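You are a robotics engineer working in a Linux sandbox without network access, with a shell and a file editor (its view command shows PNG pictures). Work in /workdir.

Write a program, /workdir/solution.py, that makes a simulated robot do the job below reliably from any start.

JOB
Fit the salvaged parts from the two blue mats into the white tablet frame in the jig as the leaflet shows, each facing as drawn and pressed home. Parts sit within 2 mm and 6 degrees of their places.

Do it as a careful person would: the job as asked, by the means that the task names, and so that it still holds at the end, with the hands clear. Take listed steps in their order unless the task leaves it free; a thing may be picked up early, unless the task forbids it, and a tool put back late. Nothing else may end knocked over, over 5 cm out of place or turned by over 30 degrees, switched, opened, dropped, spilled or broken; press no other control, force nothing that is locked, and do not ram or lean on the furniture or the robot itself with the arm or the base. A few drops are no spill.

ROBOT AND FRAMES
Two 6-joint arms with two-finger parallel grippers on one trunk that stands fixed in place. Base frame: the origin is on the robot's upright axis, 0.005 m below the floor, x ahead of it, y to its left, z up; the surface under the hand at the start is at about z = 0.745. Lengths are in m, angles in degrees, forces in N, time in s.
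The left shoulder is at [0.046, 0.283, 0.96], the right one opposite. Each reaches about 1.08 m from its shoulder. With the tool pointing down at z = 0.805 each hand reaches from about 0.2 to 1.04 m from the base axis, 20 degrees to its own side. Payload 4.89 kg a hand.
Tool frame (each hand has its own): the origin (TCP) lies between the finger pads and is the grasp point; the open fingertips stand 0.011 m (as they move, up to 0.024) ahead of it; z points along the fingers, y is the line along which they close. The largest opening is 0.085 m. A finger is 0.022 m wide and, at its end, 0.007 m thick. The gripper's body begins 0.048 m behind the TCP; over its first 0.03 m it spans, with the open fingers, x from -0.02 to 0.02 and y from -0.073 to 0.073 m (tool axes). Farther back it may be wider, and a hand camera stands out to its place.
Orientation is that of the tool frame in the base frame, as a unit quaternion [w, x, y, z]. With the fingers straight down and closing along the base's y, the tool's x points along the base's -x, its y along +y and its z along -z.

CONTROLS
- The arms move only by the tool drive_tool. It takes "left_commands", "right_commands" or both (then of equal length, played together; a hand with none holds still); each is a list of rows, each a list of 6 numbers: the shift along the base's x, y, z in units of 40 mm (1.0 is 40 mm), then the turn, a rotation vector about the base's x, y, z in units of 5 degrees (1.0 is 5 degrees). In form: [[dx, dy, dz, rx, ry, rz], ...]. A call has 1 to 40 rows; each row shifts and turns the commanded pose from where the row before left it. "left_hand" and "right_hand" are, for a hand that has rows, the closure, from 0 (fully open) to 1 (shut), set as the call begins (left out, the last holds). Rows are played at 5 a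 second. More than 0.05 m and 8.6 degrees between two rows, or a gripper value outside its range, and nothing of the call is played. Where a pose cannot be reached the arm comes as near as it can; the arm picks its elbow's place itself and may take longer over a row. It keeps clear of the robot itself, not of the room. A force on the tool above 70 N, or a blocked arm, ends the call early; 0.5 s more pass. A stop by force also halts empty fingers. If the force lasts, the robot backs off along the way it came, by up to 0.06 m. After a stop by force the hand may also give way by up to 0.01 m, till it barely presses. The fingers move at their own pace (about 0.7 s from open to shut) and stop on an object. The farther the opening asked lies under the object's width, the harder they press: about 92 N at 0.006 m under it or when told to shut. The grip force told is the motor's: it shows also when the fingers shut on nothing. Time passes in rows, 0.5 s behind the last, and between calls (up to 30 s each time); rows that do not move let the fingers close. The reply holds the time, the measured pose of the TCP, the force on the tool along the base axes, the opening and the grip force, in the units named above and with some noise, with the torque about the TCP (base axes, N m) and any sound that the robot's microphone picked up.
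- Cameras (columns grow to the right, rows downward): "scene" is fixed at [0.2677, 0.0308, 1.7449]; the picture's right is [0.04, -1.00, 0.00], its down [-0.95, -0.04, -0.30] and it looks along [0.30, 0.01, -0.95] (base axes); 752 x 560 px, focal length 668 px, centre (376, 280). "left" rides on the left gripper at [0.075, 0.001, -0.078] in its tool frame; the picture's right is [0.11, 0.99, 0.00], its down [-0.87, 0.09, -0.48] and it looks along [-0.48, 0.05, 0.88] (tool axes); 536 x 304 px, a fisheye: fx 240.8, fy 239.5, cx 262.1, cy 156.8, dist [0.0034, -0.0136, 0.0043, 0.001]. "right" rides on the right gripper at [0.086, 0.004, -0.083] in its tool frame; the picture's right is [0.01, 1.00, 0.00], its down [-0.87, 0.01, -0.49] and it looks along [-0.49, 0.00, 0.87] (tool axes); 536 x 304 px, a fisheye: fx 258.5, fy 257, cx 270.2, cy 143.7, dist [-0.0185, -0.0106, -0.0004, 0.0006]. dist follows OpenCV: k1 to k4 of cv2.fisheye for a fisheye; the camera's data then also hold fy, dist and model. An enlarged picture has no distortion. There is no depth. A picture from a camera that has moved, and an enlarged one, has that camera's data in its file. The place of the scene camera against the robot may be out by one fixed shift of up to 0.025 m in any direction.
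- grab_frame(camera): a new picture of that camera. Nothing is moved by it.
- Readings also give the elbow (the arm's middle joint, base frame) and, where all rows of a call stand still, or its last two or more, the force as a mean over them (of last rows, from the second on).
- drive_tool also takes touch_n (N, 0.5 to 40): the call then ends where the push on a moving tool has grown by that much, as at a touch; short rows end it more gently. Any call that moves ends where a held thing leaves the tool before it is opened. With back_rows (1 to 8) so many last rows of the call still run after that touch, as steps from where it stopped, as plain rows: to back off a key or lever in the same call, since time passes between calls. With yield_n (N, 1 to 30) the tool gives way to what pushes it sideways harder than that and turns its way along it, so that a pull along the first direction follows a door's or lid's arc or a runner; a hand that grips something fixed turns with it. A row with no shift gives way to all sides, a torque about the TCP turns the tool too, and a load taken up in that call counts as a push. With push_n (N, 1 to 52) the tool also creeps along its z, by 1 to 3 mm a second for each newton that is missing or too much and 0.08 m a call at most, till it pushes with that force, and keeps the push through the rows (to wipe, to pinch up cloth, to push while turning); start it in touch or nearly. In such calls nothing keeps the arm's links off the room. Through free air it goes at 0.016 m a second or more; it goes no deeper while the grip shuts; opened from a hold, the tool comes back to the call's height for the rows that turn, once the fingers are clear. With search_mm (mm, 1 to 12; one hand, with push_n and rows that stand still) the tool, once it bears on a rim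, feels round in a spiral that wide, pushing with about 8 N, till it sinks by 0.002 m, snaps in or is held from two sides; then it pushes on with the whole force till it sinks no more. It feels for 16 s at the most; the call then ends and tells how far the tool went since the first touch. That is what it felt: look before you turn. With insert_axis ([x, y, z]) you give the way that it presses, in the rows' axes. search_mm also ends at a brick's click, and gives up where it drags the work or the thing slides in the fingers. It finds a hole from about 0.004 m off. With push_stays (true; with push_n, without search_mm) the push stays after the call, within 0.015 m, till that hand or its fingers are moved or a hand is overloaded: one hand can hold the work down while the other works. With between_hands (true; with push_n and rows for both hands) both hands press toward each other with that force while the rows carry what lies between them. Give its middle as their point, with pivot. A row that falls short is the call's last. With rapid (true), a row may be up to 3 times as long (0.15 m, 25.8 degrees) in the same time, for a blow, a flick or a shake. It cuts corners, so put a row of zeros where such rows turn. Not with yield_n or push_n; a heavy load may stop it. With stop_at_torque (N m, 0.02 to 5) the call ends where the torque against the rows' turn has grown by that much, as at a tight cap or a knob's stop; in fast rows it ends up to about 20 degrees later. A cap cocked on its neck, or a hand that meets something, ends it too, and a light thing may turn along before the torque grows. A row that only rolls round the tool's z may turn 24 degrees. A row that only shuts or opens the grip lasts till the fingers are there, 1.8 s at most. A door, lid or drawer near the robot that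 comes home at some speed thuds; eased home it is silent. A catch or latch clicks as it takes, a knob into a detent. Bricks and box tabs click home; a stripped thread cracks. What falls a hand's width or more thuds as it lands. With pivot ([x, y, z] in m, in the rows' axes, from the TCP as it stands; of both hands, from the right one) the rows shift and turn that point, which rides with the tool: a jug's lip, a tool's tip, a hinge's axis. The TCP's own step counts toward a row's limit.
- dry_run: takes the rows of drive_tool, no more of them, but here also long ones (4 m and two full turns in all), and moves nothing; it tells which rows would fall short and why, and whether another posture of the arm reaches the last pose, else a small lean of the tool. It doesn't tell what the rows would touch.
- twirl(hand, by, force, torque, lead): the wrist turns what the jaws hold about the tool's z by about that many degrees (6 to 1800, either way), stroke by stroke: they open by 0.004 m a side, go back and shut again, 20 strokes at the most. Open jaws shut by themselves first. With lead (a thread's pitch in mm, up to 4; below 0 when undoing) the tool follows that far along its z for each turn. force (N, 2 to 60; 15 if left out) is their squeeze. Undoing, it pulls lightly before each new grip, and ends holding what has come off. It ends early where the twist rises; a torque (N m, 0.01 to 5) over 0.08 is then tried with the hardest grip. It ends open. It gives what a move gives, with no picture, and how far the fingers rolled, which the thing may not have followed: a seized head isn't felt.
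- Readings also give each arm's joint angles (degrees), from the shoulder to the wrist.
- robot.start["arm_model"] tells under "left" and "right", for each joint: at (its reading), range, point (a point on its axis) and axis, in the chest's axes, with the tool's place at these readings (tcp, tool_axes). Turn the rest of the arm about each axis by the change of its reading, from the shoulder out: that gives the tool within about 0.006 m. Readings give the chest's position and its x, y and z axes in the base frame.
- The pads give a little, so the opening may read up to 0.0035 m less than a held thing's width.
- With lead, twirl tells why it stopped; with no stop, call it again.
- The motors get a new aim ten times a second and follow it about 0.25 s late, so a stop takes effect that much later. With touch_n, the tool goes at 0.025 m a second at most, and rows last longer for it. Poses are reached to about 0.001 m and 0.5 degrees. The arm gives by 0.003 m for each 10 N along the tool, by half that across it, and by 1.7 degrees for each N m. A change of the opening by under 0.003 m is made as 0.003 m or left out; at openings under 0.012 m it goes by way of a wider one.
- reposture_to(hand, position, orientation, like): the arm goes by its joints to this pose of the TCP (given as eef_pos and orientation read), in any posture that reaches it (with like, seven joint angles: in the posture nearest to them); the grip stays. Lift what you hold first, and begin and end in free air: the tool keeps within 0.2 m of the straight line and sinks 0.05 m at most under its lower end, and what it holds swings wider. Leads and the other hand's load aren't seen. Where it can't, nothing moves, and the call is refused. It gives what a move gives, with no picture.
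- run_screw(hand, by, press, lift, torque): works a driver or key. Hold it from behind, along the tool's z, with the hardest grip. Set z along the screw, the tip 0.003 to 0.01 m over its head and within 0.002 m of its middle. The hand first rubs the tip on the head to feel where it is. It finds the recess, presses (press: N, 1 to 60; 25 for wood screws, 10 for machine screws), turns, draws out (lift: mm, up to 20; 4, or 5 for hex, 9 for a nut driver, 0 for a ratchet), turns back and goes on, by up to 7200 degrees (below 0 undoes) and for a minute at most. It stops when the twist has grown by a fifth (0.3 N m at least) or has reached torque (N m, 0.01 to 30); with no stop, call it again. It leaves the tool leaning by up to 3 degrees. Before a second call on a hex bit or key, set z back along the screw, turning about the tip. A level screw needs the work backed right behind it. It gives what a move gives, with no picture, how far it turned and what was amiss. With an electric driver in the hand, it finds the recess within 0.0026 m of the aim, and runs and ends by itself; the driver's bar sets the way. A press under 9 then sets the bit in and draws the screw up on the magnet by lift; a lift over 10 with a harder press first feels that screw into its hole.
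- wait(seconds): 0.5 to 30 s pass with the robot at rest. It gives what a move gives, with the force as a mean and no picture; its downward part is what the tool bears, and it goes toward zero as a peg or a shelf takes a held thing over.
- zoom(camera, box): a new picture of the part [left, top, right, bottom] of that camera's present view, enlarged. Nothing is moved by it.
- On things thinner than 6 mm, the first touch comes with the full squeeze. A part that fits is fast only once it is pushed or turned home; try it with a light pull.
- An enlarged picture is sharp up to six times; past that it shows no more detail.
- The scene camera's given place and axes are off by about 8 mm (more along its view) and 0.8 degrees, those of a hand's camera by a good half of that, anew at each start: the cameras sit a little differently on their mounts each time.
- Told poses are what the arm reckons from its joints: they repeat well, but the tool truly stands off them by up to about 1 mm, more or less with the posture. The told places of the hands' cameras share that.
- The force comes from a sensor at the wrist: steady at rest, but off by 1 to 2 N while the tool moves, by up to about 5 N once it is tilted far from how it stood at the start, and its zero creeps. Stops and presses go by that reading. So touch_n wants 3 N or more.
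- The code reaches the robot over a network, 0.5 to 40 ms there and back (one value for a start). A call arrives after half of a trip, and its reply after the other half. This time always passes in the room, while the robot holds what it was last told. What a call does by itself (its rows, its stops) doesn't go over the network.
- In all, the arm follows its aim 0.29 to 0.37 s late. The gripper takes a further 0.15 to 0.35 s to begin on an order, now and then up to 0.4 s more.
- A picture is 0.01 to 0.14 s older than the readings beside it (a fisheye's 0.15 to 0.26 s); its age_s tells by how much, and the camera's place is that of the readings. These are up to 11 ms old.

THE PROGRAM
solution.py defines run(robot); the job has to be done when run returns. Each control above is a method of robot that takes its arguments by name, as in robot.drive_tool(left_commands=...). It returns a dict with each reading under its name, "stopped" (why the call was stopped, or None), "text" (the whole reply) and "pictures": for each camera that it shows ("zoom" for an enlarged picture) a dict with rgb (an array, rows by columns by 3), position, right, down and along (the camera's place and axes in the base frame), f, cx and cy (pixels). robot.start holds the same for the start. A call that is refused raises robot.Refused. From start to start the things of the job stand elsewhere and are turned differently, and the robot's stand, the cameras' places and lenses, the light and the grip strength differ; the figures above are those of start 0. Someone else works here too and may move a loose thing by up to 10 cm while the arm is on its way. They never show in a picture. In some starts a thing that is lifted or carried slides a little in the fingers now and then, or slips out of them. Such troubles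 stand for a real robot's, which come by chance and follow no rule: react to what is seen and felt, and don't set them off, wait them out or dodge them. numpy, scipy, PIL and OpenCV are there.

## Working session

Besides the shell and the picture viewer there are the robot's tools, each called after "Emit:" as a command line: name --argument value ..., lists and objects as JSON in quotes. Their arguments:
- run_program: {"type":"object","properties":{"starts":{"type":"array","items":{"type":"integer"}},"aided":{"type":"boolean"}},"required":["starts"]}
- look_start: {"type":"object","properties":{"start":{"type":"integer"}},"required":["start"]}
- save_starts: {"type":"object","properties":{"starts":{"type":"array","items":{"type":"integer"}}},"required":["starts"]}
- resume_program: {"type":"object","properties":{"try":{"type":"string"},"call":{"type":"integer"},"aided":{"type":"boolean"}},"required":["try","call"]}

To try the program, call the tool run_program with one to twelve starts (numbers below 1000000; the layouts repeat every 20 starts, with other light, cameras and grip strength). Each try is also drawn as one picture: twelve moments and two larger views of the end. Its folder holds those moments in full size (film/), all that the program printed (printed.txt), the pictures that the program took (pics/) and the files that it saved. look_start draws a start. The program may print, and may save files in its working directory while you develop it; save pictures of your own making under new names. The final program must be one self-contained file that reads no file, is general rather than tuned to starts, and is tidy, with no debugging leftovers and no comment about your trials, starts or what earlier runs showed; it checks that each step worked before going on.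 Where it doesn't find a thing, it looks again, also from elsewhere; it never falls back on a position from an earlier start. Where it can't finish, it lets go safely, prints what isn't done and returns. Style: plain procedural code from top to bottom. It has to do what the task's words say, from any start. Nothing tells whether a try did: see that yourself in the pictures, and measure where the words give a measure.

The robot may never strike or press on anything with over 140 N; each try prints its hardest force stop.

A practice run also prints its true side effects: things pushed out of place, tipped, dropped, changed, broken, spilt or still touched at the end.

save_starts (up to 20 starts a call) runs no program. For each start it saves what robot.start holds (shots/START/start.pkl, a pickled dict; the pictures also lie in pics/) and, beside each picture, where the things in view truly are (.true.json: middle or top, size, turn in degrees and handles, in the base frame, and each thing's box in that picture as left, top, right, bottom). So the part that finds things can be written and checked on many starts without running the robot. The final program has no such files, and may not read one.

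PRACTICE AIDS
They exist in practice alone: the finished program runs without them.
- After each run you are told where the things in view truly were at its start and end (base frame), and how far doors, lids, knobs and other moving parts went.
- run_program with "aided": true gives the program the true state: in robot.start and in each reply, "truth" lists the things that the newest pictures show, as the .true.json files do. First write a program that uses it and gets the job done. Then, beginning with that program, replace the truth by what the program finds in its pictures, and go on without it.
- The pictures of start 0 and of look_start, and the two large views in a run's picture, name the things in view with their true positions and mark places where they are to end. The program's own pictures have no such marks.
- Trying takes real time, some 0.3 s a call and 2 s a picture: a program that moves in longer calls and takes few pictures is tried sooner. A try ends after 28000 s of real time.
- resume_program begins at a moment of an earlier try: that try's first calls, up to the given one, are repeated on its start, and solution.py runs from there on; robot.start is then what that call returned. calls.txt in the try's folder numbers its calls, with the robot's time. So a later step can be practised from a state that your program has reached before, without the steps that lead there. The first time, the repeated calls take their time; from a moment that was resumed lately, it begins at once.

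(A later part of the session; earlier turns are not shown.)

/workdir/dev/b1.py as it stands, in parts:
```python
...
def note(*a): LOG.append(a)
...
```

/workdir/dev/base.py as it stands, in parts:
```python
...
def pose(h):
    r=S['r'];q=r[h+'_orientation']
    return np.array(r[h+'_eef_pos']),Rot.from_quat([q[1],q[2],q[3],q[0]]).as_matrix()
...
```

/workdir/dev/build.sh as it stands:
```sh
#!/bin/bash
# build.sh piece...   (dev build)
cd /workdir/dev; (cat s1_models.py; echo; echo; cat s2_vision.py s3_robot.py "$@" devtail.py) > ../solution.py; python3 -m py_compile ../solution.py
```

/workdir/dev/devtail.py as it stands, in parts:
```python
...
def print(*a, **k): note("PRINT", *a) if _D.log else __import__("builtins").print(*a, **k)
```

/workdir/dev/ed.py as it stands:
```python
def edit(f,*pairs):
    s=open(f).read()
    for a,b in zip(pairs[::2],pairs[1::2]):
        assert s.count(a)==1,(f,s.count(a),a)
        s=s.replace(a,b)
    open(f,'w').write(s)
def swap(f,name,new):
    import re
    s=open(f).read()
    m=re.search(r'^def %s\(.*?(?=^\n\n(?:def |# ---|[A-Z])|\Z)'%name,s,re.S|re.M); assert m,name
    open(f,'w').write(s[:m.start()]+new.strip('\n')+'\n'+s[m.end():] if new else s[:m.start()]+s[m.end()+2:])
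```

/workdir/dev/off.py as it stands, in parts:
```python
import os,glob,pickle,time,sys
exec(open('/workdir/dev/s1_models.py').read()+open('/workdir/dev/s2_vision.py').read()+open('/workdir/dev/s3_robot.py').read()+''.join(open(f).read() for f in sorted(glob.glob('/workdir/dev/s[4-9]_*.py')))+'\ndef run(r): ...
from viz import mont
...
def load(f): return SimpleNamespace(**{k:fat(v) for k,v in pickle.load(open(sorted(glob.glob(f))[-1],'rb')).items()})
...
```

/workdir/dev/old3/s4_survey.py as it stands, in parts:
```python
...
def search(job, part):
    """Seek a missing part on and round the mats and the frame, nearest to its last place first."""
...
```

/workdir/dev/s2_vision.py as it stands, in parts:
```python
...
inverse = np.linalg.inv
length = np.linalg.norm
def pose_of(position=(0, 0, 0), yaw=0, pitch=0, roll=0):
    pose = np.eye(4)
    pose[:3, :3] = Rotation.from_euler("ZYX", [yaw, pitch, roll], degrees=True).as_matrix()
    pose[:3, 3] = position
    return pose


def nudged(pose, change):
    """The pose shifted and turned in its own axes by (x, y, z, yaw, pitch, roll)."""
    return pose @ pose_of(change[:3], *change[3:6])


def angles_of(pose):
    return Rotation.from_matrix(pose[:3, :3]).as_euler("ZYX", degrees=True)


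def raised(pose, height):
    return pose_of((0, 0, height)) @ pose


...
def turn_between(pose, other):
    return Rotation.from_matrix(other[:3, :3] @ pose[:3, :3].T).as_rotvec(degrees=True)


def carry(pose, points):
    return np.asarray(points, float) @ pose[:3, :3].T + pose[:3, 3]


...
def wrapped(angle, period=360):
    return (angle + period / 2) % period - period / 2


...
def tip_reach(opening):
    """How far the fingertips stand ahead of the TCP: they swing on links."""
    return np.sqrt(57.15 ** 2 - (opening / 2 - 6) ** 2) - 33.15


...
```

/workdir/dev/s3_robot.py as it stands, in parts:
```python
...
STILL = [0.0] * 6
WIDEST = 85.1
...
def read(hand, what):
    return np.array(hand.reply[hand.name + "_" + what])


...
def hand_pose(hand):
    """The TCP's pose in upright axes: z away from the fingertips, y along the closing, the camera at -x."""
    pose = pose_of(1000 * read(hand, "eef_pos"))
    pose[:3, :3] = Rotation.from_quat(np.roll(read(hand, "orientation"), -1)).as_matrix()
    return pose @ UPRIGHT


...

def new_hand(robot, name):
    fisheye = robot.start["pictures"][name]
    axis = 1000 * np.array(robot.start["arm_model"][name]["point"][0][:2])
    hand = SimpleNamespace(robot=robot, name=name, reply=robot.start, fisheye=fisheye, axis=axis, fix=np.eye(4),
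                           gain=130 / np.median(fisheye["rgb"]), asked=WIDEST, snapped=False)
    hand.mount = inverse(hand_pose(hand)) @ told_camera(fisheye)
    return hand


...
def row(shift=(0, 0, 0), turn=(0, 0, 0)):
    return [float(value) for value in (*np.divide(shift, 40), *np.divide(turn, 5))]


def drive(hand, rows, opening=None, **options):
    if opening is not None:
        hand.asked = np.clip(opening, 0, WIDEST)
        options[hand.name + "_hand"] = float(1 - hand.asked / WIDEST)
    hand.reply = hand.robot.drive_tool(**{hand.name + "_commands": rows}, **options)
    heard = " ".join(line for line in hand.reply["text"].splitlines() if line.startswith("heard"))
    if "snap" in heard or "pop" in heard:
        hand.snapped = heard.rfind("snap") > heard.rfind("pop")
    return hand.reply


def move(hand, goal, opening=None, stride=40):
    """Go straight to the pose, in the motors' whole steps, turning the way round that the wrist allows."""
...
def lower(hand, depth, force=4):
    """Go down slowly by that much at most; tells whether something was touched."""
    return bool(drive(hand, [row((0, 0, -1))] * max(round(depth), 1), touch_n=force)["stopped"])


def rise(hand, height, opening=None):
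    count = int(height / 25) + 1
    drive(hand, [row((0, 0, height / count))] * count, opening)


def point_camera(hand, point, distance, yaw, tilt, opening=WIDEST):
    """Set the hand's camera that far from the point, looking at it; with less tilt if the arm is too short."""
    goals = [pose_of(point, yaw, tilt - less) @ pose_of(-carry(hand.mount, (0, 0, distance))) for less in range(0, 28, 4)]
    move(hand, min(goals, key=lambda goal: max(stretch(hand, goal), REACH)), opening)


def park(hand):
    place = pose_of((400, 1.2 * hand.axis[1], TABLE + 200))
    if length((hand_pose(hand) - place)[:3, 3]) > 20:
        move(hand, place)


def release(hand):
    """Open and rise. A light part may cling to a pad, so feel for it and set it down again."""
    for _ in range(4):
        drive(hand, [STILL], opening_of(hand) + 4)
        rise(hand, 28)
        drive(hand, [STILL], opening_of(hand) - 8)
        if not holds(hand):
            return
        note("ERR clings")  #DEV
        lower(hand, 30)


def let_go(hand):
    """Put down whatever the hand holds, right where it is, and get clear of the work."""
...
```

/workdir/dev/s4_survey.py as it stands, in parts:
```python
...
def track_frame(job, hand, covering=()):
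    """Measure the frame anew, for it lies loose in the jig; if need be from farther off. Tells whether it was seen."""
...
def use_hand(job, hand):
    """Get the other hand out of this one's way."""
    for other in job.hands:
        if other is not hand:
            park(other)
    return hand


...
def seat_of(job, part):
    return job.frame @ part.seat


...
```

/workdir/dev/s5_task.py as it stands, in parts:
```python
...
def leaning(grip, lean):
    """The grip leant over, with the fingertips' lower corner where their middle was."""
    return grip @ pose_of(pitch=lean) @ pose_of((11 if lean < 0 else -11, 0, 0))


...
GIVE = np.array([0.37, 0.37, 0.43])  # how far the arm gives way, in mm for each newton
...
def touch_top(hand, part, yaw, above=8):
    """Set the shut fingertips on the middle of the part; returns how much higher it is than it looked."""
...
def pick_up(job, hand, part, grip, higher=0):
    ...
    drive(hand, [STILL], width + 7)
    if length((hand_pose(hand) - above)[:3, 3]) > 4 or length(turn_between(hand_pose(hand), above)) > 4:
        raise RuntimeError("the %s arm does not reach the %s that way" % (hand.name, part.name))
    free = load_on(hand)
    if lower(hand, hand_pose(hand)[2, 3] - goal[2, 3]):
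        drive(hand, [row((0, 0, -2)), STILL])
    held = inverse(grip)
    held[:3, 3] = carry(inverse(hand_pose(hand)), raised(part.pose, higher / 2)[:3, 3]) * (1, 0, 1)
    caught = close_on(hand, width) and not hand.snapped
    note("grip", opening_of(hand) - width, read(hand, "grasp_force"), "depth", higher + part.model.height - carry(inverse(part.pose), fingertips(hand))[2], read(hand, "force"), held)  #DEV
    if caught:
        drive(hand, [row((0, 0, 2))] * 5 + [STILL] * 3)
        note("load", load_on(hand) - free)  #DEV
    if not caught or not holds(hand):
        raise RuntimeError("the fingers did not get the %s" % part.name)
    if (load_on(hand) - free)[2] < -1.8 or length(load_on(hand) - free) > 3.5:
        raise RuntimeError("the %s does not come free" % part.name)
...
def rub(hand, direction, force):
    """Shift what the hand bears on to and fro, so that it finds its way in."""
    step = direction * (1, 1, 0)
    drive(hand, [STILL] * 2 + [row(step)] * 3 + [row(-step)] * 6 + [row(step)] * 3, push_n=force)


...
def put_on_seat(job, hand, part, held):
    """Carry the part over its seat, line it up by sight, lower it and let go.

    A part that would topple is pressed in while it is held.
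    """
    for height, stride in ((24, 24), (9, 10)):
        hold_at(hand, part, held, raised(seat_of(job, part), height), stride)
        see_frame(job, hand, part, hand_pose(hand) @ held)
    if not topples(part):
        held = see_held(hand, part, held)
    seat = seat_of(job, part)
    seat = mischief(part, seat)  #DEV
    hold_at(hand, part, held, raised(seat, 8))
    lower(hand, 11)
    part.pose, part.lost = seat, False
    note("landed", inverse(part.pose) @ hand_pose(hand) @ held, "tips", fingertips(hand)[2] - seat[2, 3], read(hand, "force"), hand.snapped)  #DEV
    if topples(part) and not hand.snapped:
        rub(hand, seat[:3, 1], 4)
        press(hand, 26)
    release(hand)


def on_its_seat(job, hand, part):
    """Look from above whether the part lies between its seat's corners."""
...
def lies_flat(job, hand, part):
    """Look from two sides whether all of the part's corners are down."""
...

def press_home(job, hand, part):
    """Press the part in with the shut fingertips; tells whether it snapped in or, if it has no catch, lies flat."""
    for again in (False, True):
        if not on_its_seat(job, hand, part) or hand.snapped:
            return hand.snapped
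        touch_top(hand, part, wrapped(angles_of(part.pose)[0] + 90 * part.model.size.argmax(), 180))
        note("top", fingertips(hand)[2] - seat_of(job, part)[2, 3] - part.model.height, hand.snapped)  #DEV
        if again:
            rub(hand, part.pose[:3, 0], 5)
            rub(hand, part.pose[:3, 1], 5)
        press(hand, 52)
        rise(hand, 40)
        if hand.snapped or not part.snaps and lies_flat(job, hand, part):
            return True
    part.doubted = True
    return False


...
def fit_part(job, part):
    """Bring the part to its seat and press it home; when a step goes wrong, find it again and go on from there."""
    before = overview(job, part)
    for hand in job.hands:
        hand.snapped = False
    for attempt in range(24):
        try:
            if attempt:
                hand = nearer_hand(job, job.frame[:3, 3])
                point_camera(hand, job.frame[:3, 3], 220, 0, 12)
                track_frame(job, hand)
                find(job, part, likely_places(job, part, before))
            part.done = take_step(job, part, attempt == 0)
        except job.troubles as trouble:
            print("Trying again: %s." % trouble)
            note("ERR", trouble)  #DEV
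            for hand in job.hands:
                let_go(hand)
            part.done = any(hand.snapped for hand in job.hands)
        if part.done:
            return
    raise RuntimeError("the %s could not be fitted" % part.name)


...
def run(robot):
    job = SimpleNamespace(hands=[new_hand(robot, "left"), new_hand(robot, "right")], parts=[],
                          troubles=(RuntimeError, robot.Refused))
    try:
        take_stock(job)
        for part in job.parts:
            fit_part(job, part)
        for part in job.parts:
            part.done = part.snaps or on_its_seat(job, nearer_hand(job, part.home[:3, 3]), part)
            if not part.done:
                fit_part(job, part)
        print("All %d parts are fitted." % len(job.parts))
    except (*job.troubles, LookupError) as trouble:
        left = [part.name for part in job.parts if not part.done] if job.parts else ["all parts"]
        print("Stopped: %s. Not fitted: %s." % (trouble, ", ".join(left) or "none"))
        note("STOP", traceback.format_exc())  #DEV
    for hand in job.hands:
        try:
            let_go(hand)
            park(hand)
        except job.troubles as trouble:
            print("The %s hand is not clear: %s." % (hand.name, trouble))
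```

View /tmp/v.png

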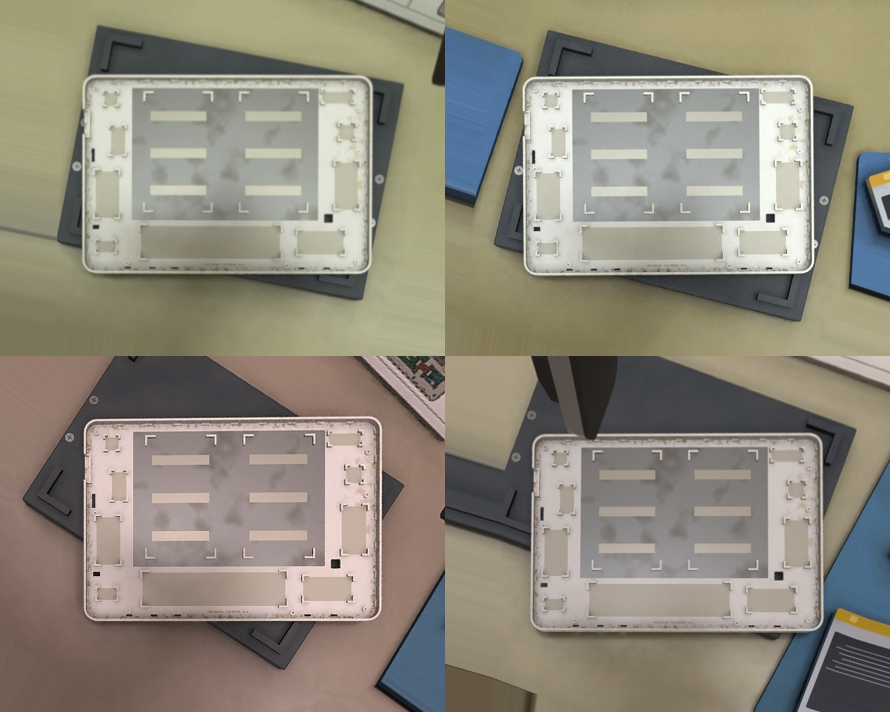

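```bash
cd /workdir/dev; mkdir -p old5; cp s[1-5]_*.py old5/; grep -n "snapped" s3_robot.py s4_survey.py x8.py; cat > a.py <<'E'
from ed import *
edit('s3_robot.py',
'def new_hand(robot, name):','def new_hand(robot, name, heard):',
'asked=WIDEST, snapped=False)','asked=WIDEST, heard=heard)',
'''    heard = " ".join(line for line in hand.reply["text"].splitlines() if line.startswith("heard"))
    if "snap" in heard or "pop" in heard:
        hand.snapped = heard.rfind("snap") > heard.rfind("pop")
''','''    sounds = " ".join(line for line in hand.reply["text"].splitlines() if line.startswith("heard"))
    if "snap" in sounds or "pop" in sounds:
        hand.heard.snap = sounds.rfind("snap") > sounds.rfind("pop")
''',
'''def rise(hand, height, opening=None):
    count = int(height / 25) + 1
    drive(hand, [row((0, 0, height / count))] * count, opening)
''','''def rise(hand, height, slowly=0):
    """Go up by the height, after creeping up by a few mm if something may follow the fingers."""
    count = int(height / 25) + 1
    drive(hand, [row((0, 0, 1))] * slowly + [row((0, 0, height / count))] * count)
''',
'        rise(hand, 28)\n','        rise(hand, 24, 4)\n')
s=open('s5_task.py').read().replace('''    for hand in job.hands:
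        hand.snapped = False
''','''    job.heard.snap = False
''').replace('any(hand.snapped for hand in job.hands)','job.heard.snap').replace('hand.snapped','hand.heard.snap')
open('s5_task.py','w').write(s)
swap('s5_task.py','press','''
def bear_down(hand, limit, room=np.inf, **options):
    """Push harder and harder, steering against any sideways force, till something snaps in or the limit is reached.

    Returns how far it has steered, and whether the hand has stayed within the room that it has to sink.
    """
    steered, lowest = np.zeros(3), hand_pose(hand)[2, 3] - room
    for force in (*range(8, limit, 6), limit, limit):
        if hand.heard.snap or hand_pose(hand)[2, 3] < lowest:
            break
        aside = np.rint(read(hand, "force") * GIVE * (1, 1, 0))
        drive(hand, [row(aside)] + [STILL] * 3, push_n=force, insert_axis=[0, 0, -1], **options)
        steered += aside
    note("pressed", read(hand, "force"), hand.heard.snap, steered)  #DEV
    return steered, hand_pose(hand)[2, 3] >= lowest


def ease_off(hand, steered):
    drive(hand, [row((read(hand, "force") * GIVE * (0, 0, 1) - steered) / 5)] * 5)
''')
edit('s5_task.py',
'    lower(hand, 11)\n','    lower(hand, 9)\n',
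'''        press(hand, 26)
''','''        steered, _ = bear_down(hand, 26, 3)
        ease_off(hand, steered)
''',
'''    job = SimpleNamespace(hands=[new_hand(robot, "left"), new_hand(robot, "right")], parts=[],
                          troubles=(RuntimeError, robot.Refused))
''','''    heard = SimpleNamespace(snap=False)
    job = SimpleNamespace(hands=[new_hand(robot, name, heard) for name in ("left", "right")], heard=heard, parts=[],
                          frame_tips=False, troubles=(RuntimeError, robot.Refused))
''')
swap('s5_task.py','press_home','''
def counter_place(job, part):
    """The place on the frame's floor where a hand can hold it down against a push on the part."""
    return carry(job.frame, np.clip(-part.seat[:3, 3], (-48, -15, 0), (48, 25, 0)))


def hold_frame(hand, place):
    """Hold the frame down at this place, leaning away from the other hand; returns how far it has steered."""
    tips = leaning(pose_of(place, -75 * np.sign(hand.axis[1])), -20)
    for height in (60, 10):
        move(hand, raised(nudged(tips, (0, 0, tip_reach(0))), height), 0)
    if not lower(hand, 20):
        raise RuntimeError("the %s hand does not feel the frame" % hand.name)
    return bear_down(hand, 32, push_stays=True)[0]


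def press(hand, part, firmly, may_tip):
    """Press on the part with the shut fingertips; if firmly, rub it in first and push harder.

    Tells whether the frame stayed down; where it may tip, the push ends as soon as it does.
    """
    higher = touch_top(hand, part, wrapped(angles_of(part.pose)[0] + 90 * part.model.size.argmax(), 180))
    note("top", higher + 1, hand.heard.snap)  #DEV
    if firmly and not hand.heard.snap:
        rub(hand, part.pose[:3, 0], 5)
        rub(hand, part.pose[:3, 1], 5)
    steered, steady = bear_down(hand, 52, higher + 3.3 if may_tip else np.inf)
    if firmly and part.snaps and steady and not hand.heard.snap:
        drive(hand, [row((0, 0, -1))] * 4 + [STILL] * 3)
    ease_off(hand, steered)
    rise(hand, 30, 12)
    return steady


def press_home(job, hand, part):
    """Press the part in; tells whether it snapped in or, if it has no catch, lies flat.

    The frame may overhang the jig. Once it has tipped, or a push has failed, the other hand holds it down
    if there is room for both.
    """
    apart = seat_of(job, part)[:3, 3] - counter_place(job, part)
    room_for_two = length(apart) > 125
    for again in (False, True):
        helper = None
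        if room_for_two and (again or job.frame_tips):
            hand, helper = job.hands if apart[1] > 0 else job.hands[::-1]
        if not on_its_seat(job, use_hand(job, hand), part) or job.heard.snap:
            return job.heard.snap
        if helper:
            steered = hold_frame(helper, counter_place(job, part))
            press(hand, part, again, False)
            ease_off(helper, steered)
            rise(helper, 50, 10)
            park(helper)
        elif not press(hand, part, again, room_for_two):
            job.frame_tips = True
            note("ERR TIPS")  #DEV
        if job.heard.snap or not part.snaps and lies_flat(job, hand, part):
            return True
    part.doubted = True
    return False
''')
E
python3 a.py; cat x8.py; cat x11.py | head -40
```

```text
s3_robot.py:48:                           gain=130 / np.median(fisheye["rgb"]), asked=WIDEST, snapped=False)
s3_robot.py:76:        hand.snapped = heard.rfind("snap") > heard.rfind("pop")

_rng = None
DROPS = 1.0
def mishap(hand, part, held, pose, stride):
    global _rng
    if _rng is None: _rng = np.random.default_rng(int(abs(_D.job.frame[0, 3]) * 10) + SEED)
    if stride != 24 or getattr(part, "dropped", False): return
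    part.dropped = True
    if _rng.random() > DROPS: return
    a, b = hand_pose(hand), pose @ inverse(held)
    f = _rng.uniform(0.05, 1.0)
    d = (b - a)[:3, 3]; u = d / length(d)
    mid = pose_of(a[:3, 3] + u * max(f * length(d) - 55, 0), angles_of(a)[0] + f * wrapped(sum(wrist_turn(hand, b)) - sum(wrist_turn(hand, a)), 720))
    move(hand, mid, stride=24)
    drive(hand, [row(u * 20)] * 4, opening_of(hand) + 5)
    note("DROP", f)
    raise RuntimeError("dev drop")
SEED = 1
_fit = fit_part
def fit_part(job, part):
    try: _fit(job, part)
    except (RuntimeError, LookupError) as e:
        note("ERR GAVEUP", traceback.format_exc()); part.snaps = True
def tell(part, tag):
    key = {"charging board": "teal", "narrow board": "narrow", "square shield can": "square", "long shield can": "long"}.get(part.name, part.name.split()[0])
    ts = [t for t in getattr(_D, "truth", []) if key in t["name"] and "centre" in t]
    if not ts: return note(tag, "none")
    t = min(ts, key=lambda t: length(np.array(t["centre"]) * 1000 - part.pose[:3, 3]))
    c = np.array(t["centre"]) * 1000
    note(tag, "tilt", t["tilt"], "face", part.face, "at", np.rint(carry(inverse(_D.job.frame), c)), "err", carry(part.pose, (0, 0, part.model.height / 2)) - c)
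_find = find
def find(job, part, places):
    _find(job, part, places); tell(part, "TRUE")

def run(robot):
    import pickle
    out = []
    def snap(tag):
        r = robot.grab_frame(camera="left"); out.append(r["pictures"]["left"]["rgb"])
        note(tag, r["left_eef_pos"], r["left_gripper_width"], [t for t in r["truth"] if "square" in t["name"]])
    snap("a")
    out.append(robot.zoom(camera="left", box=[190, 60, 350, 200])["pictures"]["zoom"]["rgb"])
    for i in range(4):
        r = robot.wait(seconds=8); snap("w")
    pickle.dump(out, open("o.pkl", "wb"))
```

```bash
cd /workdir/dev; cat > a.py <<'E'
from ed import *
edit('s5_task.py',
'''def press(hand, part, firmly, may_tip):''','''def press(hand, part, yaw, firmly, may_tip):''',
'''touch_top(hand, part, wrapped(angles_of(part.pose)[0] + 90 * part.model.size.argmax(), 180))''','touch_top(hand, part, yaw)',
'''        if helper:
            steered = hold_frame(helper, counter_place(job, part))
            press(hand, part, again, False)
''','''        outward = -45 * np.sign(hand.axis[1])
        yaw = outward + wrapped(angles_of(part.pose)[0] + 90 * part.model.size.argmax() - outward, 180)
        if helper:
            move(hand, pose_of(part.pose[:3, 3] + (0, 0, 50), yaw), 0)
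            steered = hold_frame(helper, counter_place(job, part))
            press(hand, part, yaw, again, False)
''',
'''        elif not press(hand, part, again, room_for_two):
            job.frame_tips = True
            note("ERR TIPS")  #DEV
''','''        elif not press(hand, part, yaw, again, room_for_two):
            job.frame_tips = True
            note("ERR TIPS")  #DEV
            continue
''')
E
python3 a.py; cat x10.py | head -40; grep -n "calibrate\|mats" ../runs/032_start252/log.txt | head; grep -n "^39[2-4] " ../runs/032_start252/log.txt | cut -c1-120; sed -n 392,395p ../runs/032_start252/calls.txt | cut -c1-150
```

```text
def fit_part(job, part):
    part.snaps = True
    if part.name not in ("square shield can", "narrow board"): return
    before = overview(job, part)
    hand, grip, _ = choose_grip(job, part, True)
    measure_part(hand, part, grip, 14)
    higher = touch_top(hand, part, angles_of(part.pose @ grip)[0]); rise(hand, 10)
    held = pick_up(job, hand, part, grip, higher)
    put_in_bay(hand, part, held, pose_of(bay_of(job)[:3, 3], -90))
    find(job, part, likely_places(job, part, before))
    hand = nearer_hand(job, part.pose[:3, 3])
    z0 = part.pose[2, 3]
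    S = [(0, 0, 3), (0, 1, 3), (0, 2, 3), (0, 4, 3), (0, 0, 1.5), (0, 2, 1.5), (0, -1, 3), (4, 0, 3), (10, 0, 3), (25, 0, 3), (10, 2, 3)]
    for lean, deeper, under in S * 3:
        try:
            point_camera(hand, part.pose[:3, 3], 175, 0, 20)
            view, q, pose = see_part(hand, part, level(part.pose), 10, 40)
            if q < 0.5:
                find(job, part, likely_places(job, part, before))
            else: part.pose = level(along_sight(view, pose, z0 - pose[2, 3]))
            turn = min(range(0, 360, 90) if "can" in part.name else (90, 270), key=lambda t: abs(wrapped(angles_of(part.pose)[0] + t)))
            grip = leaning(pose_of(yaw=turn), lean) if lean else pose_of(yaw=turn)
            width = width_in(part, grip)
            move(hand, raised(part.pose @ nudged(grip, (0, 0, tip_reach(width))), 6), width + 7)
            drive(hand, [STILL], width + 7)
            lower(hand, 12)
            if deeper: drive(hand, [row((0, 0, -deeper))] + [STILL] * 2)
            low = lambda: carry(hand_pose(hand), (11, 0, -tip_reach(opening_of(hand))))[2] - bay_of(job)[2, 3]
            a, fa = low(), read(hand, "force")[2]
            drive(hand, [STILL], width - under)
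            b, g, w, st = low(), read(hand, "grasp_force"), opening_of(hand) - width, hand.reply["stopped"]
            drive(hand, [row((0, 0, 2))] * (2 + max(deeper, 0) // 2) + [STILL] * 2)
            note("EXP", part.name.split()[0], lean, deeper, under, int(read(hand, "grasp_force") > 3 and abs(opening_of(hand) - width) < 1.2), a, fa, b, g, w, int(bool(st)))
            lower(hand, 3)
            drive(hand, [STILL], width + 5); rise(hand, 28)
        except job.troubles as e:
            note("ERR", e); let_go(hand)
    try:
        for _ in range(3):
13:19 31 calibrate left 6 [ 1.78 -8.9  -7.01  0.59 -0.23  0.13] 1021.384 <552.55 -8.72 749.44 | -74.72 1.11 0.32>
25:35 62 calibrate right 6 [-1.08  1.84  4.77 -0.04  0.55  0.04] 1021.360 <552.77 -8.52 749.45 | -74.77 1.02 0.08>
30:42 74 mats [[<488.27 214.98 739.45 | 90.00 0.00 0.00> [106.5 148.5]] [<506.20 -373.90 739.45 | 84.96 0.00 0.00> [ 94.44 141.99]]]
437:392 656    . r 1 {'right_hand': 0.91} [580.7 106.5 806. ] [ 0.1 -0.1  0. ] w 6.8 g 0 
438:393 659    . r 12 {'right_hand': 0.0} [611.  109.5 824.4] [-1.2 -0.1  0. ] w 85.2 g 0 
439:394 659 frame 0.994 <-0.02 1.06 0.21 | -0.06 -0.08 0.12>
392 655.9 s drive_tool
393 658.9 s drive_tool
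394 659.0 s zoom
395 659.0 s zoom
```

```bash
cd /workdir/dev; cat > x12.py <<'E'

def spot_parts(job): pass
def find_mats(job): return []
_move = move
def move(hand, goal, *a, **k):
    _move(hand, goal, *a, **k)
    e = length((hand_pose(hand) - goal)[:3, 3]), length(turn_between(hand_pose(hand), goal))
    if e[0] > 3 or e[1] > 2: note("EXP short", hand.name, e)
def fit_part(job, part):
    part.snaps = True
    if part.name.split()[0] not in ("long", "flex", "headphone", "camera", "narrow", "charging"): return
    apart = seat_of(job, part)[:3, 3] - counter_place(job, part)
    if length(apart) < 125: return
    hand, helper = job.hands if apart[1] > 0 else job.hands[::-1]
    try:
        use_hand(job, hand)
        part.pose = raised(job.frame @ pose_of(part.seat[:3, 3] * (1, 1, 0)), 1 - part.model.height)
        outward = -45 * np.sign(hand.axis[1])
        yaw = outward + wrapped(angles_of(part.pose)[0] + 90 * part.model.size.argmax() - outward, 180)
        move(hand, pose_of(part.pose[:3, 3] + (0, 0, 50), yaw), 0)
        steered = hold_frame(helper, counter_place(job, part))
        a = hand_pose(helper)[:3, 3], read(helper, "force")
        h = touch_top(hand, part, yaw); z = hand_pose(hand)[:3, 3]
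        st, _ = bear_down(hand, 52)
        drive(hand, [row((0, 0, -1))] * 4 + [STILL] * 3)
        helper.reply = hand.reply
        b = hand_pose(helper)[:3, 3] - a[0], read(helper, "force"), hand_pose(hand)[:3, 3] - z, read(hand, "force")
        if part.name.startswith(("head", "long", "narrow")): hand.robot.zoom(camera="scene", box=[176, 130, 576, 430])
        ease_off(hand, st); rise(hand, 30, 12)
        ease_off(helper, steered); rise(helper, 50, 10); park(helper)
        point_camera(hand, seat_of(job, part)[:3, 3], 175, 0, 20)
        f = job.frame; track_frame(job, hand)
        note("EXP", part.name[:6], "hold", a[1], "->", b[1], b[0], "touch %.1f" % h, "sank", b[2], b[3], "frame", (inverse(f) @ job.frame)[:3, 3])
    except job.troubles as e:
        note("EXP ERR", e)
        for h in job.hands: let_go(h)
E
./build.sh s4_survey.py s5_task.py x12.py
```

```text
(no output)
```

Emit:
run_program --starts '[19,12,14,8]' --aided true

```text
start 19: the program ran to its end; ended at 458 s after 229 calls; force stops 0; side effects: none; picture: runs/033_start19/film.png
truly, at the start (base frame, m): flat tablet battery middle [0.529, -0.323, 0.753], turned 75.0 degrees; flat tablet battery middle [0.548, -0.22, 0.753], turned 88.0 degrees; black tablet speaker middle [0.716, -0.358, 0.754], turned 89.0 degrees; black tablet speaker middle [0.736, -0.298, 0.754], turned -90.0 degrees; green main board middle [0.651, -0.285, 0.753], turned 65.0 degrees; teal charging board middle [0.551, 0.247, 0.753], turned -109.0 degrees; long shield can middle [0.619, 0.229, 0.752], turned -92.0 degrees; square shield can middle [0.627, 0.298, 0.752], turned -80.0 degrees; orange flex link middle [0.684, 0.24, 0.752], turned 86.0 degrees; white headphone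 jack middle [0.742, 0.235, 0.754], turned 80.0 degrees; gold aerial block middle [0.623, 0.352, 0.753], turned -83.0 degrees; camera module middle [0.69, 0.327, 0.754], turned 86.0 degrees; red buzzer motor middle [0.75, 0.308, 0.754], turned 86.0 degrees; narrow blue board middle [0.559, 0.345, 0.753], turned 71.0 degrees; grey side key middle [0.74, -0.24, 0.754], turned 81.0 degrees; blue parts mat middle [0.621, -0.281, 0.746], turned 81.0 degrees
truly, at the end (base frame, m): flat tablet battery middle [0.529, -0.323, 0.753], turned 75.0 degrees; flat tablet battery middle [0.548, -0.22, 0.753], turned 88.0 degrees; black tablet speaker middle [0.716, -0.358, 0.754], turned 89.0 degrees; black tablet speaker middle [0.736, -0.298, 0.754], turned -90.0 degrees; green main board middle [0.651, -0.285, 0.753], turned 65.0 degrees; teal charging board middle [0.551, 0.247, 0.753], turned -109.0 degrees; long shield can middle [0.619, 0.229, 0.752], turned -92.0 degrees; square shield can middle [0.627, 0.298, 0.752], turned -80.0 degrees; orange flex link middle [0.684, 0.24, 0.752], turned 86.0 degrees; white headphone jack middle [0.742, 0.235, 0.754], turned 80.0 degrees; gold aerial block middle [0.623, 0.352, 0.753], turned -83.0 degrees; camera module middle [0.69, 0.327, 0.754], turned 86.0 degrees; red buzzer motor middle [0.75, 0.308, 0.754], turned 86.0 degrees; narrow blue board middle [0.559, 0.345, 0.753], turned 71.0 degrees; grey side key middle [0.74, -0.24, 0.754], turned 81.0 degrees; white battery middle [0.543, -0.521, 0.753], turned -101.0 degrees

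start 12: the program ran to its end; ended at 449 s after 230 calls; force stops 0; side effects: none; picture: runs/033_start12/film.png
truly, at the start (base frame, m): flat tablet battery middle [0.574, 0.279, 0.746], turned -65.0 degrees; flat tablet battery middle [0.572, 0.166, 0.746], turned 82.0 degrees; black tablet speaker middle [0.382, 0.28, 0.746], turned 70.0 degrees; black tablet speaker middle [0.379, 0.222, 0.746], turned 100.0 degrees; green main board middle [0.466, 0.215, 0.746], turned 107.0 degrees; teal charging board middle [0.615, -0.334, 0.745], turned -80.0 degrees; long shield can middle [0.553, -0.317, 0.745], turned 99.0 degrees; square shield can middle [0.538, -0.381, 0.745], turned -62.0 degrees; orange flex link middle [0.479, -0.316, 0.744], turned -94.0 degrees; white headphone jack middle [0.411, -0.317, 0.746], turned -87.0 degrees; gold aerial block middle [0.538, -0.441, 0.745], turned -95.0 degrees; camera module middle [0.468, -0.414, 0.747], turned -90.0 degrees; red buzzer motor middle [0.406, -0.391, 0.746], turned -95.0 degrees; narrow blue board middle [0.609, -0.429, 0.745], turned -95.0 degrees; grey side key middle [0.38, 0.154, 0.746], turned -89.0 degrees; blue parts mat middle [0.49, 0.219, 0.738], turned -89.0 degrees
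truly, at the end (base frame, m): flat tablet battery middle [0.574, 0.279, 0.746], turned -65.0 degrees; flat tablet battery middle [0.572, 0.166, 0.746], turned 82.0 degrees; black tablet speaker middle [0.382, 0.28, 0.746], turned 70.0 degrees; black tablet speaker middle [0.379, 0.222, 0.746], turned 100.0 degrees; green main board middle [0.466, 0.215, 0.746], turned 107.0 degrees; teal charging board middle [0.615, -0.334, 0.745], turned -80.0 degrees; long shield can middle [0.553, -0.317, 0.745], turned 99.0 degrees; square shield can middle [0.538, -0.381, 0.745], turned -62.0 degrees; orange flex link middle [0.479, -0.316, 0.744], turned -94.0 degrees; white headphone jack middle [0.411, -0.317, 0.746], turned -87.0 degrees; gold aerial block middle [0.538, -0.441, 0.745], turned -95.0 degrees; camera module middle [0.468, -0.414, 0.747], turned -90.0 degrees; red buzzer motor middle [0.406, -0.391, 0.746], turned -95.0 degrees; narrow blue board middle [0.609, -0.429, 0.745], turned -95.0 degrees; grey side key middle [0.38, 0.154, 0.746], turned -89.0 degrees; white battery middle [0.422, -0.563, 0.746], turned -102.0 degrees

start 14: the program ran to its end; ended at 453 s after 229 calls; force stops 0; side effects: none; picture: runs/033_start14/film.png
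truly, at the start (base frame, m): flat tablet battery middle [0.772, 0.464, 0.758], turned -120.0 degrees; flat tablet battery middle [0.758, 0.35, 0.758], turned 62.0 degrees; black tablet speaker middle [0.582, 0.504, 0.758], turned 101.0 degrees; black tablet speaker middle [0.571, 0.439, 0.758], turned 108.0 degrees; green main board middle [0.657, 0.423, 0.758], turned -83.0 degrees; teal charging board middle [0.819, -0.172, 0.757], turned 83.0 degrees; long shield can middle [0.743, -0.174, 0.756], turned 112.0 degrees; square shield can middle [0.742, -0.234, 0.756], turned 107.0 degrees; orange flex link middle [0.676, -0.187, 0.756], turned -84.0 degrees; white headphone jack middle [0.604, -0.186, 0.758], turned 93.0 degrees; gold aerial block middle [0.751, -0.294, 0.757], turned -86.0 degrees; camera module middle [0.676, -0.277, 0.758], turned -99.0 degrees; red buzzer motor middle [0.612, -0.264, 0.758], turned 82.0 degrees; narrow blue board middle [0.824, -0.271, 0.757], turned 90.0 degrees; grey side key middle [0.558, 0.371, 0.758], turned -99.0 degrees; blue parts mat middle [0.681, 0.418, 0.75], turned -99.0 degrees
truly, at the end (base frame, m): flat tablet battery middle [0.772, 0.464, 0.758], turned -120.0 degrees; flat tablet battery middle [0.758, 0.35, 0.758], turned 62.0 degrees; black tablet speaker middle [0.582, 0.504, 0.758], turned 101.0 degrees; black tablet speaker middle [0.571, 0.439, 0.758], turned 108.0 degrees; green main board middle [0.657, 0.423, 0.758], turned -83.0 degrees; teal charging board middle [0.819, -0.172, 0.757], turned 83.0 degrees; long shield can middle [0.743, -0.174, 0.756], turned 112.0 degrees; square shield can middle [0.742, -0.234, 0.756], turned 107.0 degrees; orange flex link middle [0.676, -0.187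, 0.756], turned -84.0 degrees; white headphone jack middle [0.604, -0.186, 0.758], turned 93.0 degrees; gold aerial block middle [0.751, -0.294, 0.757], turned -86.0 degrees; camera module middle [0.676, -0.277, 0.758], turned -99.0 degrees; red buzzer motor middle [0.612, -0.264, 0.758], turned 82.0 degrees; narrow blue board middle [0.824, -0.271, 0.757], turned 90.0 degrees; grey side key middle [0.558, 0.371, 0.758], turned -99.0 degrees; blue charging lead middle [0.566, 0.645, 0.746]

start 8: the program ran to its end; ended at 458 s after 230 calls; force stops 0; side effects: none; picture: runs/033_start8/film.png
truly, at the start (base frame, m): flat tablet battery middle [0.798, 0.175, 0.747], turned 97.0 degrees; flat tablet battery middle [0.793, 0.08, 0.747], turned 71.0 degrees; black tablet speaker middle [0.603, 0.21, 0.747], turned 60.0 degrees; black tablet speaker middle [0.77, -0.35, 0.747], turned 1.0 degrees; green main board middle [0.678, 0.135, 0.747], turned -86.0 degrees; teal charging board middle [0.595, 0.142, 0.746], turned 171.0 degrees; long shield can middle [0.712, -0.339, 0.746], turned 103.0 degrees; square shield can middle [0.7, -0.399, 0.746], turned 102.0 degrees; orange flex link middle [0.643, -0.339, 0.746], turned -96.0 degrees; white headphone jack middle [0.583, -0.333, 0.748], turned -117.0 degrees; gold aerial block middle [0.691, -0.459, 0.747], turned -95.0 degrees; camera module middle [0.635, -0.431, 0.748], turned 81.0 degrees; red buzzer motor middle [0.574, -0.41, 0.747], turned -96.0 degrees; narrow blue board middle [0.762, -0.451, 0.746], turned -96.0 degrees; grey side key middle [0.591, 0.087, 0.747], turned 90.0 degrees; white battery middle [0.582, -0.612, 0.748], turned -105.0 degrees
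truly, at the end (base frame, m): flat tablet battery middle [0.798, 0.175, 0.747], turned 97.0 degrees; flat tablet battery middle [0.793, 0.08, 0.747], turned 71.0 degrees; black tablet speaker middle [0.603, 0.21, 0.747], turned 60.0 degrees; black tablet speaker middle [0.77, -0.35, 0.747], turned 1.0 degrees; green main board middle [0.678, 0.135, 0.747], turned -86.0 degrees; teal charging board middle [0.595, 0.142, 0.746], turned 171.0 degrees; long shield can middle [0.712, -0.339, 0.746], turned 103.0 degrees; square shield can middle [0.7, -0.399, 0.746], turned 102.0 degrees; orange flex link middle [0.643, -0.339, 0.746], turned -96.0 degrees; white headphone jack middle [0.583, -0.333, 0.748], turned -117.0 degrees; gold aerial block middle [0.691, -0.459, 0.747], turned -95.0 degrees; camera module middle [0.635, -0.431, 0.748], turned 81.0 degrees; red buzzer motor middle [0.574, -0.41, 0.747], turned -96.0 degrees; narrow blue board middle [0.762, -0.451, 0.746], turned -96.0 degrees; grey side key middle [0.591, 0.087, 0.747], turned 90.0 degrees; white battery middle [0.582, -0.612, 0.748], turned -105.0 degrees
```

```bash
cd /workdir/runs; for s in 19 12 14 8; do echo $s; grep EXP 033_start$s/log.txt | cut -d' ' -f4- | sed -e 's/  */ /g' -e 's/\[ /[/g'; done; cd ../dev; cat > a.py <<'E'
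import glob,json,numpy as np
from PIL import Image
o=[]
for s in (19,14):
    r=[]
    for f in sorted(glob.glob('../runs/033_start%d/pics/*zoom*.png'%s)):
        if json.load(open(f[:-4]+'.json'))['position'][2]>1.6: r.append(np.array(Image.open(f).convert('RGB').resize((340,255))))
    o.append(np.hstack(r))
Image.fromarray(np.vstack(o)).save('/tmp/v.png')
E
python3 a.py
```

```text
19
chargi hold [1.6 -2.4 32. ] -> [3.8 -3.1 30. ] [-0.1 0.1 0. ] touch -0.6 sank [0.4 0.2 -0.9] [-2.2 0.2 60.1] frame [-0.18 0.56 0.48]
long s hold [-0.5 -1.8 31.5] -> [3.2 -0.8 31.4] [-0.4 -0.2 2.1] touch -0.1 sank [0. 0.1 -3.3] [-3.6 3.1 61.7] frame [0.23 -0.28 -0.66]
flex l hold [-0.3 0.5 32.5] -> [2. 0.3 30.7] [0. 0.1 0. ] touch -0.3 sank [-0.1 -0.4 -1.1] [-1.7 -0.9 60.1] frame [-0.09 0.2 0.22]
headph hold [-1.2 -0.4 31.7] -> [0.5 0.3 31.9] [0. 0.2 1.8] touch 2.8 sank [-0.3 0.7 -5.3] [-2.6 1.8 59.5] frame [-0.08 0.46 -0.37]
camera hold [0.9 -0.5 32. ] -> [3.2 0.2 29.8] [-0.6 0.2 0. ] touch 1.7 sank [0.1 0.1 -2.1] [-3.8 -0.8 61.2] frame [0.16 0.47 -0.2 ]
narrow hold [-1.4 -0.7 31.5] -> [2. -0.5 31.3] [0.5 0.3 1.3] touch 2.6 sank [-0.3 0.4 -5.1] [-2.2 -1.2 59.1] frame [-0.23 0.92 0.55]
12
chargi hold [-0.6 1.1 31.9] -> [1.3 0.4 32.1] [0. 0. 0.] touch -0.3 sank [0.6 0.1 -0.8] [-3.7 -1. 61.4] frame [0.26 0.08 -0.09]
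long s hold [0.5 -0.7 31.3] -> [1.8 -0.8 31.7] [-0.2 0. 0.1] touch -0.7 sank [-0.4 -0.2 -1.2] [-1.4 0.7 60.6] frame [-0.74 -0.78 -0.68]
flex l hold [0.7 -2. 30. ] -> [2.4 -1.8 30.2] [0. 0.1 0. ] touch 0.7 sank [0. 0.1 -1.2] [-3.4 -1. 64.1] frame [0.58 1.06 0.58]
headph hold [-1.5 -0.4 32.4] -> [0.7 -0.1 30.8] [0. 0. 0.1] touch 1.7 sank [-0.2 0. -2.7] [-0.5 0.8 60.1] frame [-0.63 -0.74 -0.57]
camera hold [0.6 -0.8 32.9] -> [2.1 -0.4 32.7] [-0.3 0.2 0.8] touch 1.1 sank [0.4 0. -1.9] [-1.4 -0.3 59.1] frame [-0.06 -0.01 -0.15]
narrow hold [-0.4 -1.1 30.6] -> [1.7 -1.4 32.2] [0. 0.1 0.6] touch 1.6 sank [0.5 0.1 -2.5] [-2.5 0.1 60.3] frame [1.02 1.24 1.12]
14
chargi hold [-1.5 0.9 31.6] -> [0.9 0.4 31.3] [0. 0. 0.8] touch -0.7 sank [-0.2 -0.1 -2. ] [-1.5 -0.3 60.3] frame [0.03 0.56 -0.83]
long s hold [-0.5 -0.5 30.4] -> [1.5 -0.4 31.1] [-0.2 -0.1 0.4] touch -0.2 sank [-0.7 0.1 -1.5] [-3.2 3.2 60.7] frame [-0.2 0.09 0.6 ]
flex l hold [-1.5 0.7 31.5] -> [1. -0.3 30.4] [-0.3 -0.4 0.8] touch -0.2 sank [-0.5 -0.4 -2.1] [-1.8 -0.1 60.9] frame [0.44 -0.03 -0.4 ]
headph hold [-0.6 -0.4 31.1] -> [1.6 0.3 30.8] [-0.2 -0.1 0.4] touch 1.9 sank [0.1 0.4 -2.6] [-2.6 1.2 59.3] frame [-0.07 -0.05 0.39]
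camera hold [0.6 1.8 32.2] -> [2. 0.8 31.9] [-0.2 -0.3 0.3] touch 2.8 sank [-0.2 -0.2 -4. ] [-4.1 0.5 60.6] frame [0.53 0.1 0.03]
narrow hold [-1.8 -0.8 32.9] -> [1.4 -0.8 30.2] [-0.1 0.1 0.2] touch 0.7 sank [-0.6 0.7 -1.9] [-2.3 -1.1 59.7] frame [-0.41 -0.2 -0. ]
8
chargi hold [2.8 -1.8 31.8] -> [1.8 -0.3 33. ] [-0.1 0.2 0. ] touch -0.9 sank [-0.7 0.4 -0.7] [-3.3 -1.3 57.7] frame [-0.52 -0.33 -0.25]
long s hold [-4.1 -1.4 33.2] -> [-1.5 -2.1 33.2] [0.4 0. 0. ] touch -0.1 sank [-0.2 0.5 -0.4] [-3.2 6.8 64.4] frame [-0.12 1.04 1.22]
flex l hold [2.2 -1.4 31.7] -> [-0.2 1.6 35.4] [-0.3 0.2 -0.1] touch -1.9 sank [-0.5 0.1 -0.5] [2.8 -0.5 49.5] frame [-0.01 0.41 -1.06]
headph hold [-0.5 0.9 31.1] -> [3.5 0. 30.7] [-0.2 -0.1 0. ] touch 1.5 sank [-0.1 0.5 -0.6] [-1.4 -0.3 59. ] frame [0.05 0.64 0.44]
camera hold [-4.1 -1.7 30.2] -> [-3.8 -2.6 30.3] [-0.5 0. -0.1] touch 1.4 sank [0.2 0. -2. ] [-2.3 1.8 58.8] frame [-0.33 -0.03 -0.15]
narrow hold [-1.4 1.3 31.5] -> [-0.2 0.8 31.9] [-0.5 0.7 0. ] touch 0.7 sank [0.3 0.7 -2.1] [-4.6 -2.2 59.9] frame [-0.46 -0.23 -0.31]Traceback (most recent call last):
  File "/workdir/dev/a.py", line 8, in <module>
    o.append(np.hstack(r))
             ~~~~~~~~~^^^
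    return _nx.concatenate(arrs, 1, dtype=dtype, casting=casting)
           ~~~~~~~~~~~~~~~^^^^^^^^^^^^^^^^^^^^^^^^^^^^^^^^^^^^^^^
ValueError: need at least one array to concatenate
```

View /tmp/v.png

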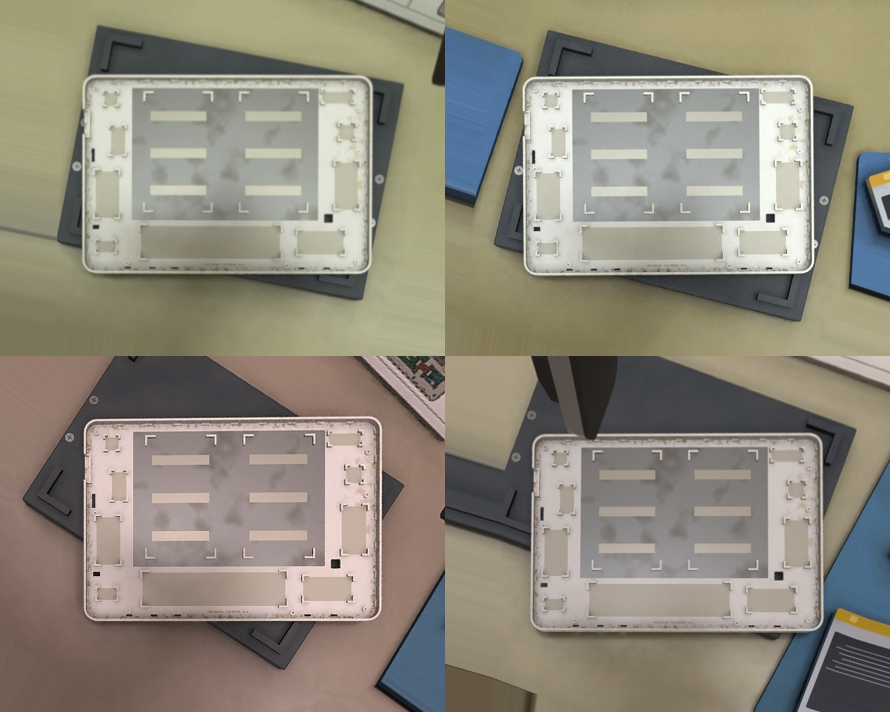

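```bash
cd /workdir/dev; cat > a.py <<'E'
import glob,json,re,numpy as np
from PIL import Image
o=[]
for s in (19,14,12,8):
    L=[l.split() for l in open('../runs/033_start%d/log.txt'%s) if 'push_n' in l]
    T=np.array([float(l[1]) for l in L])
    for f in sorted(glob.glob('../runs/033_start%d/film/*.png'%s)):
        t=float(re.search(r'_(\d+)s',f[-10:]).group(1))
        if np.abs(T-t).min()<2.5: o.append(np.array(Image.open(f).convert('RGB').crop((120,0,520,340)))); print(s,t)
o=(o*4)[:4]
Image.fromarray(np.vstack([np.hstack(o[:2]),np.hstack(o[2:])])).save('/tmp/v.png')
E
python3 a.py
```

```text
19 100.0
19 155.0
19 242.0
19 304.0
14 97.0
14 151.0
14 301.0
12 96.0
12 148.0
12 235.0
12 296.0
8 77.0
8 101.0
8 153.0
8 241.0
8 301.0
```

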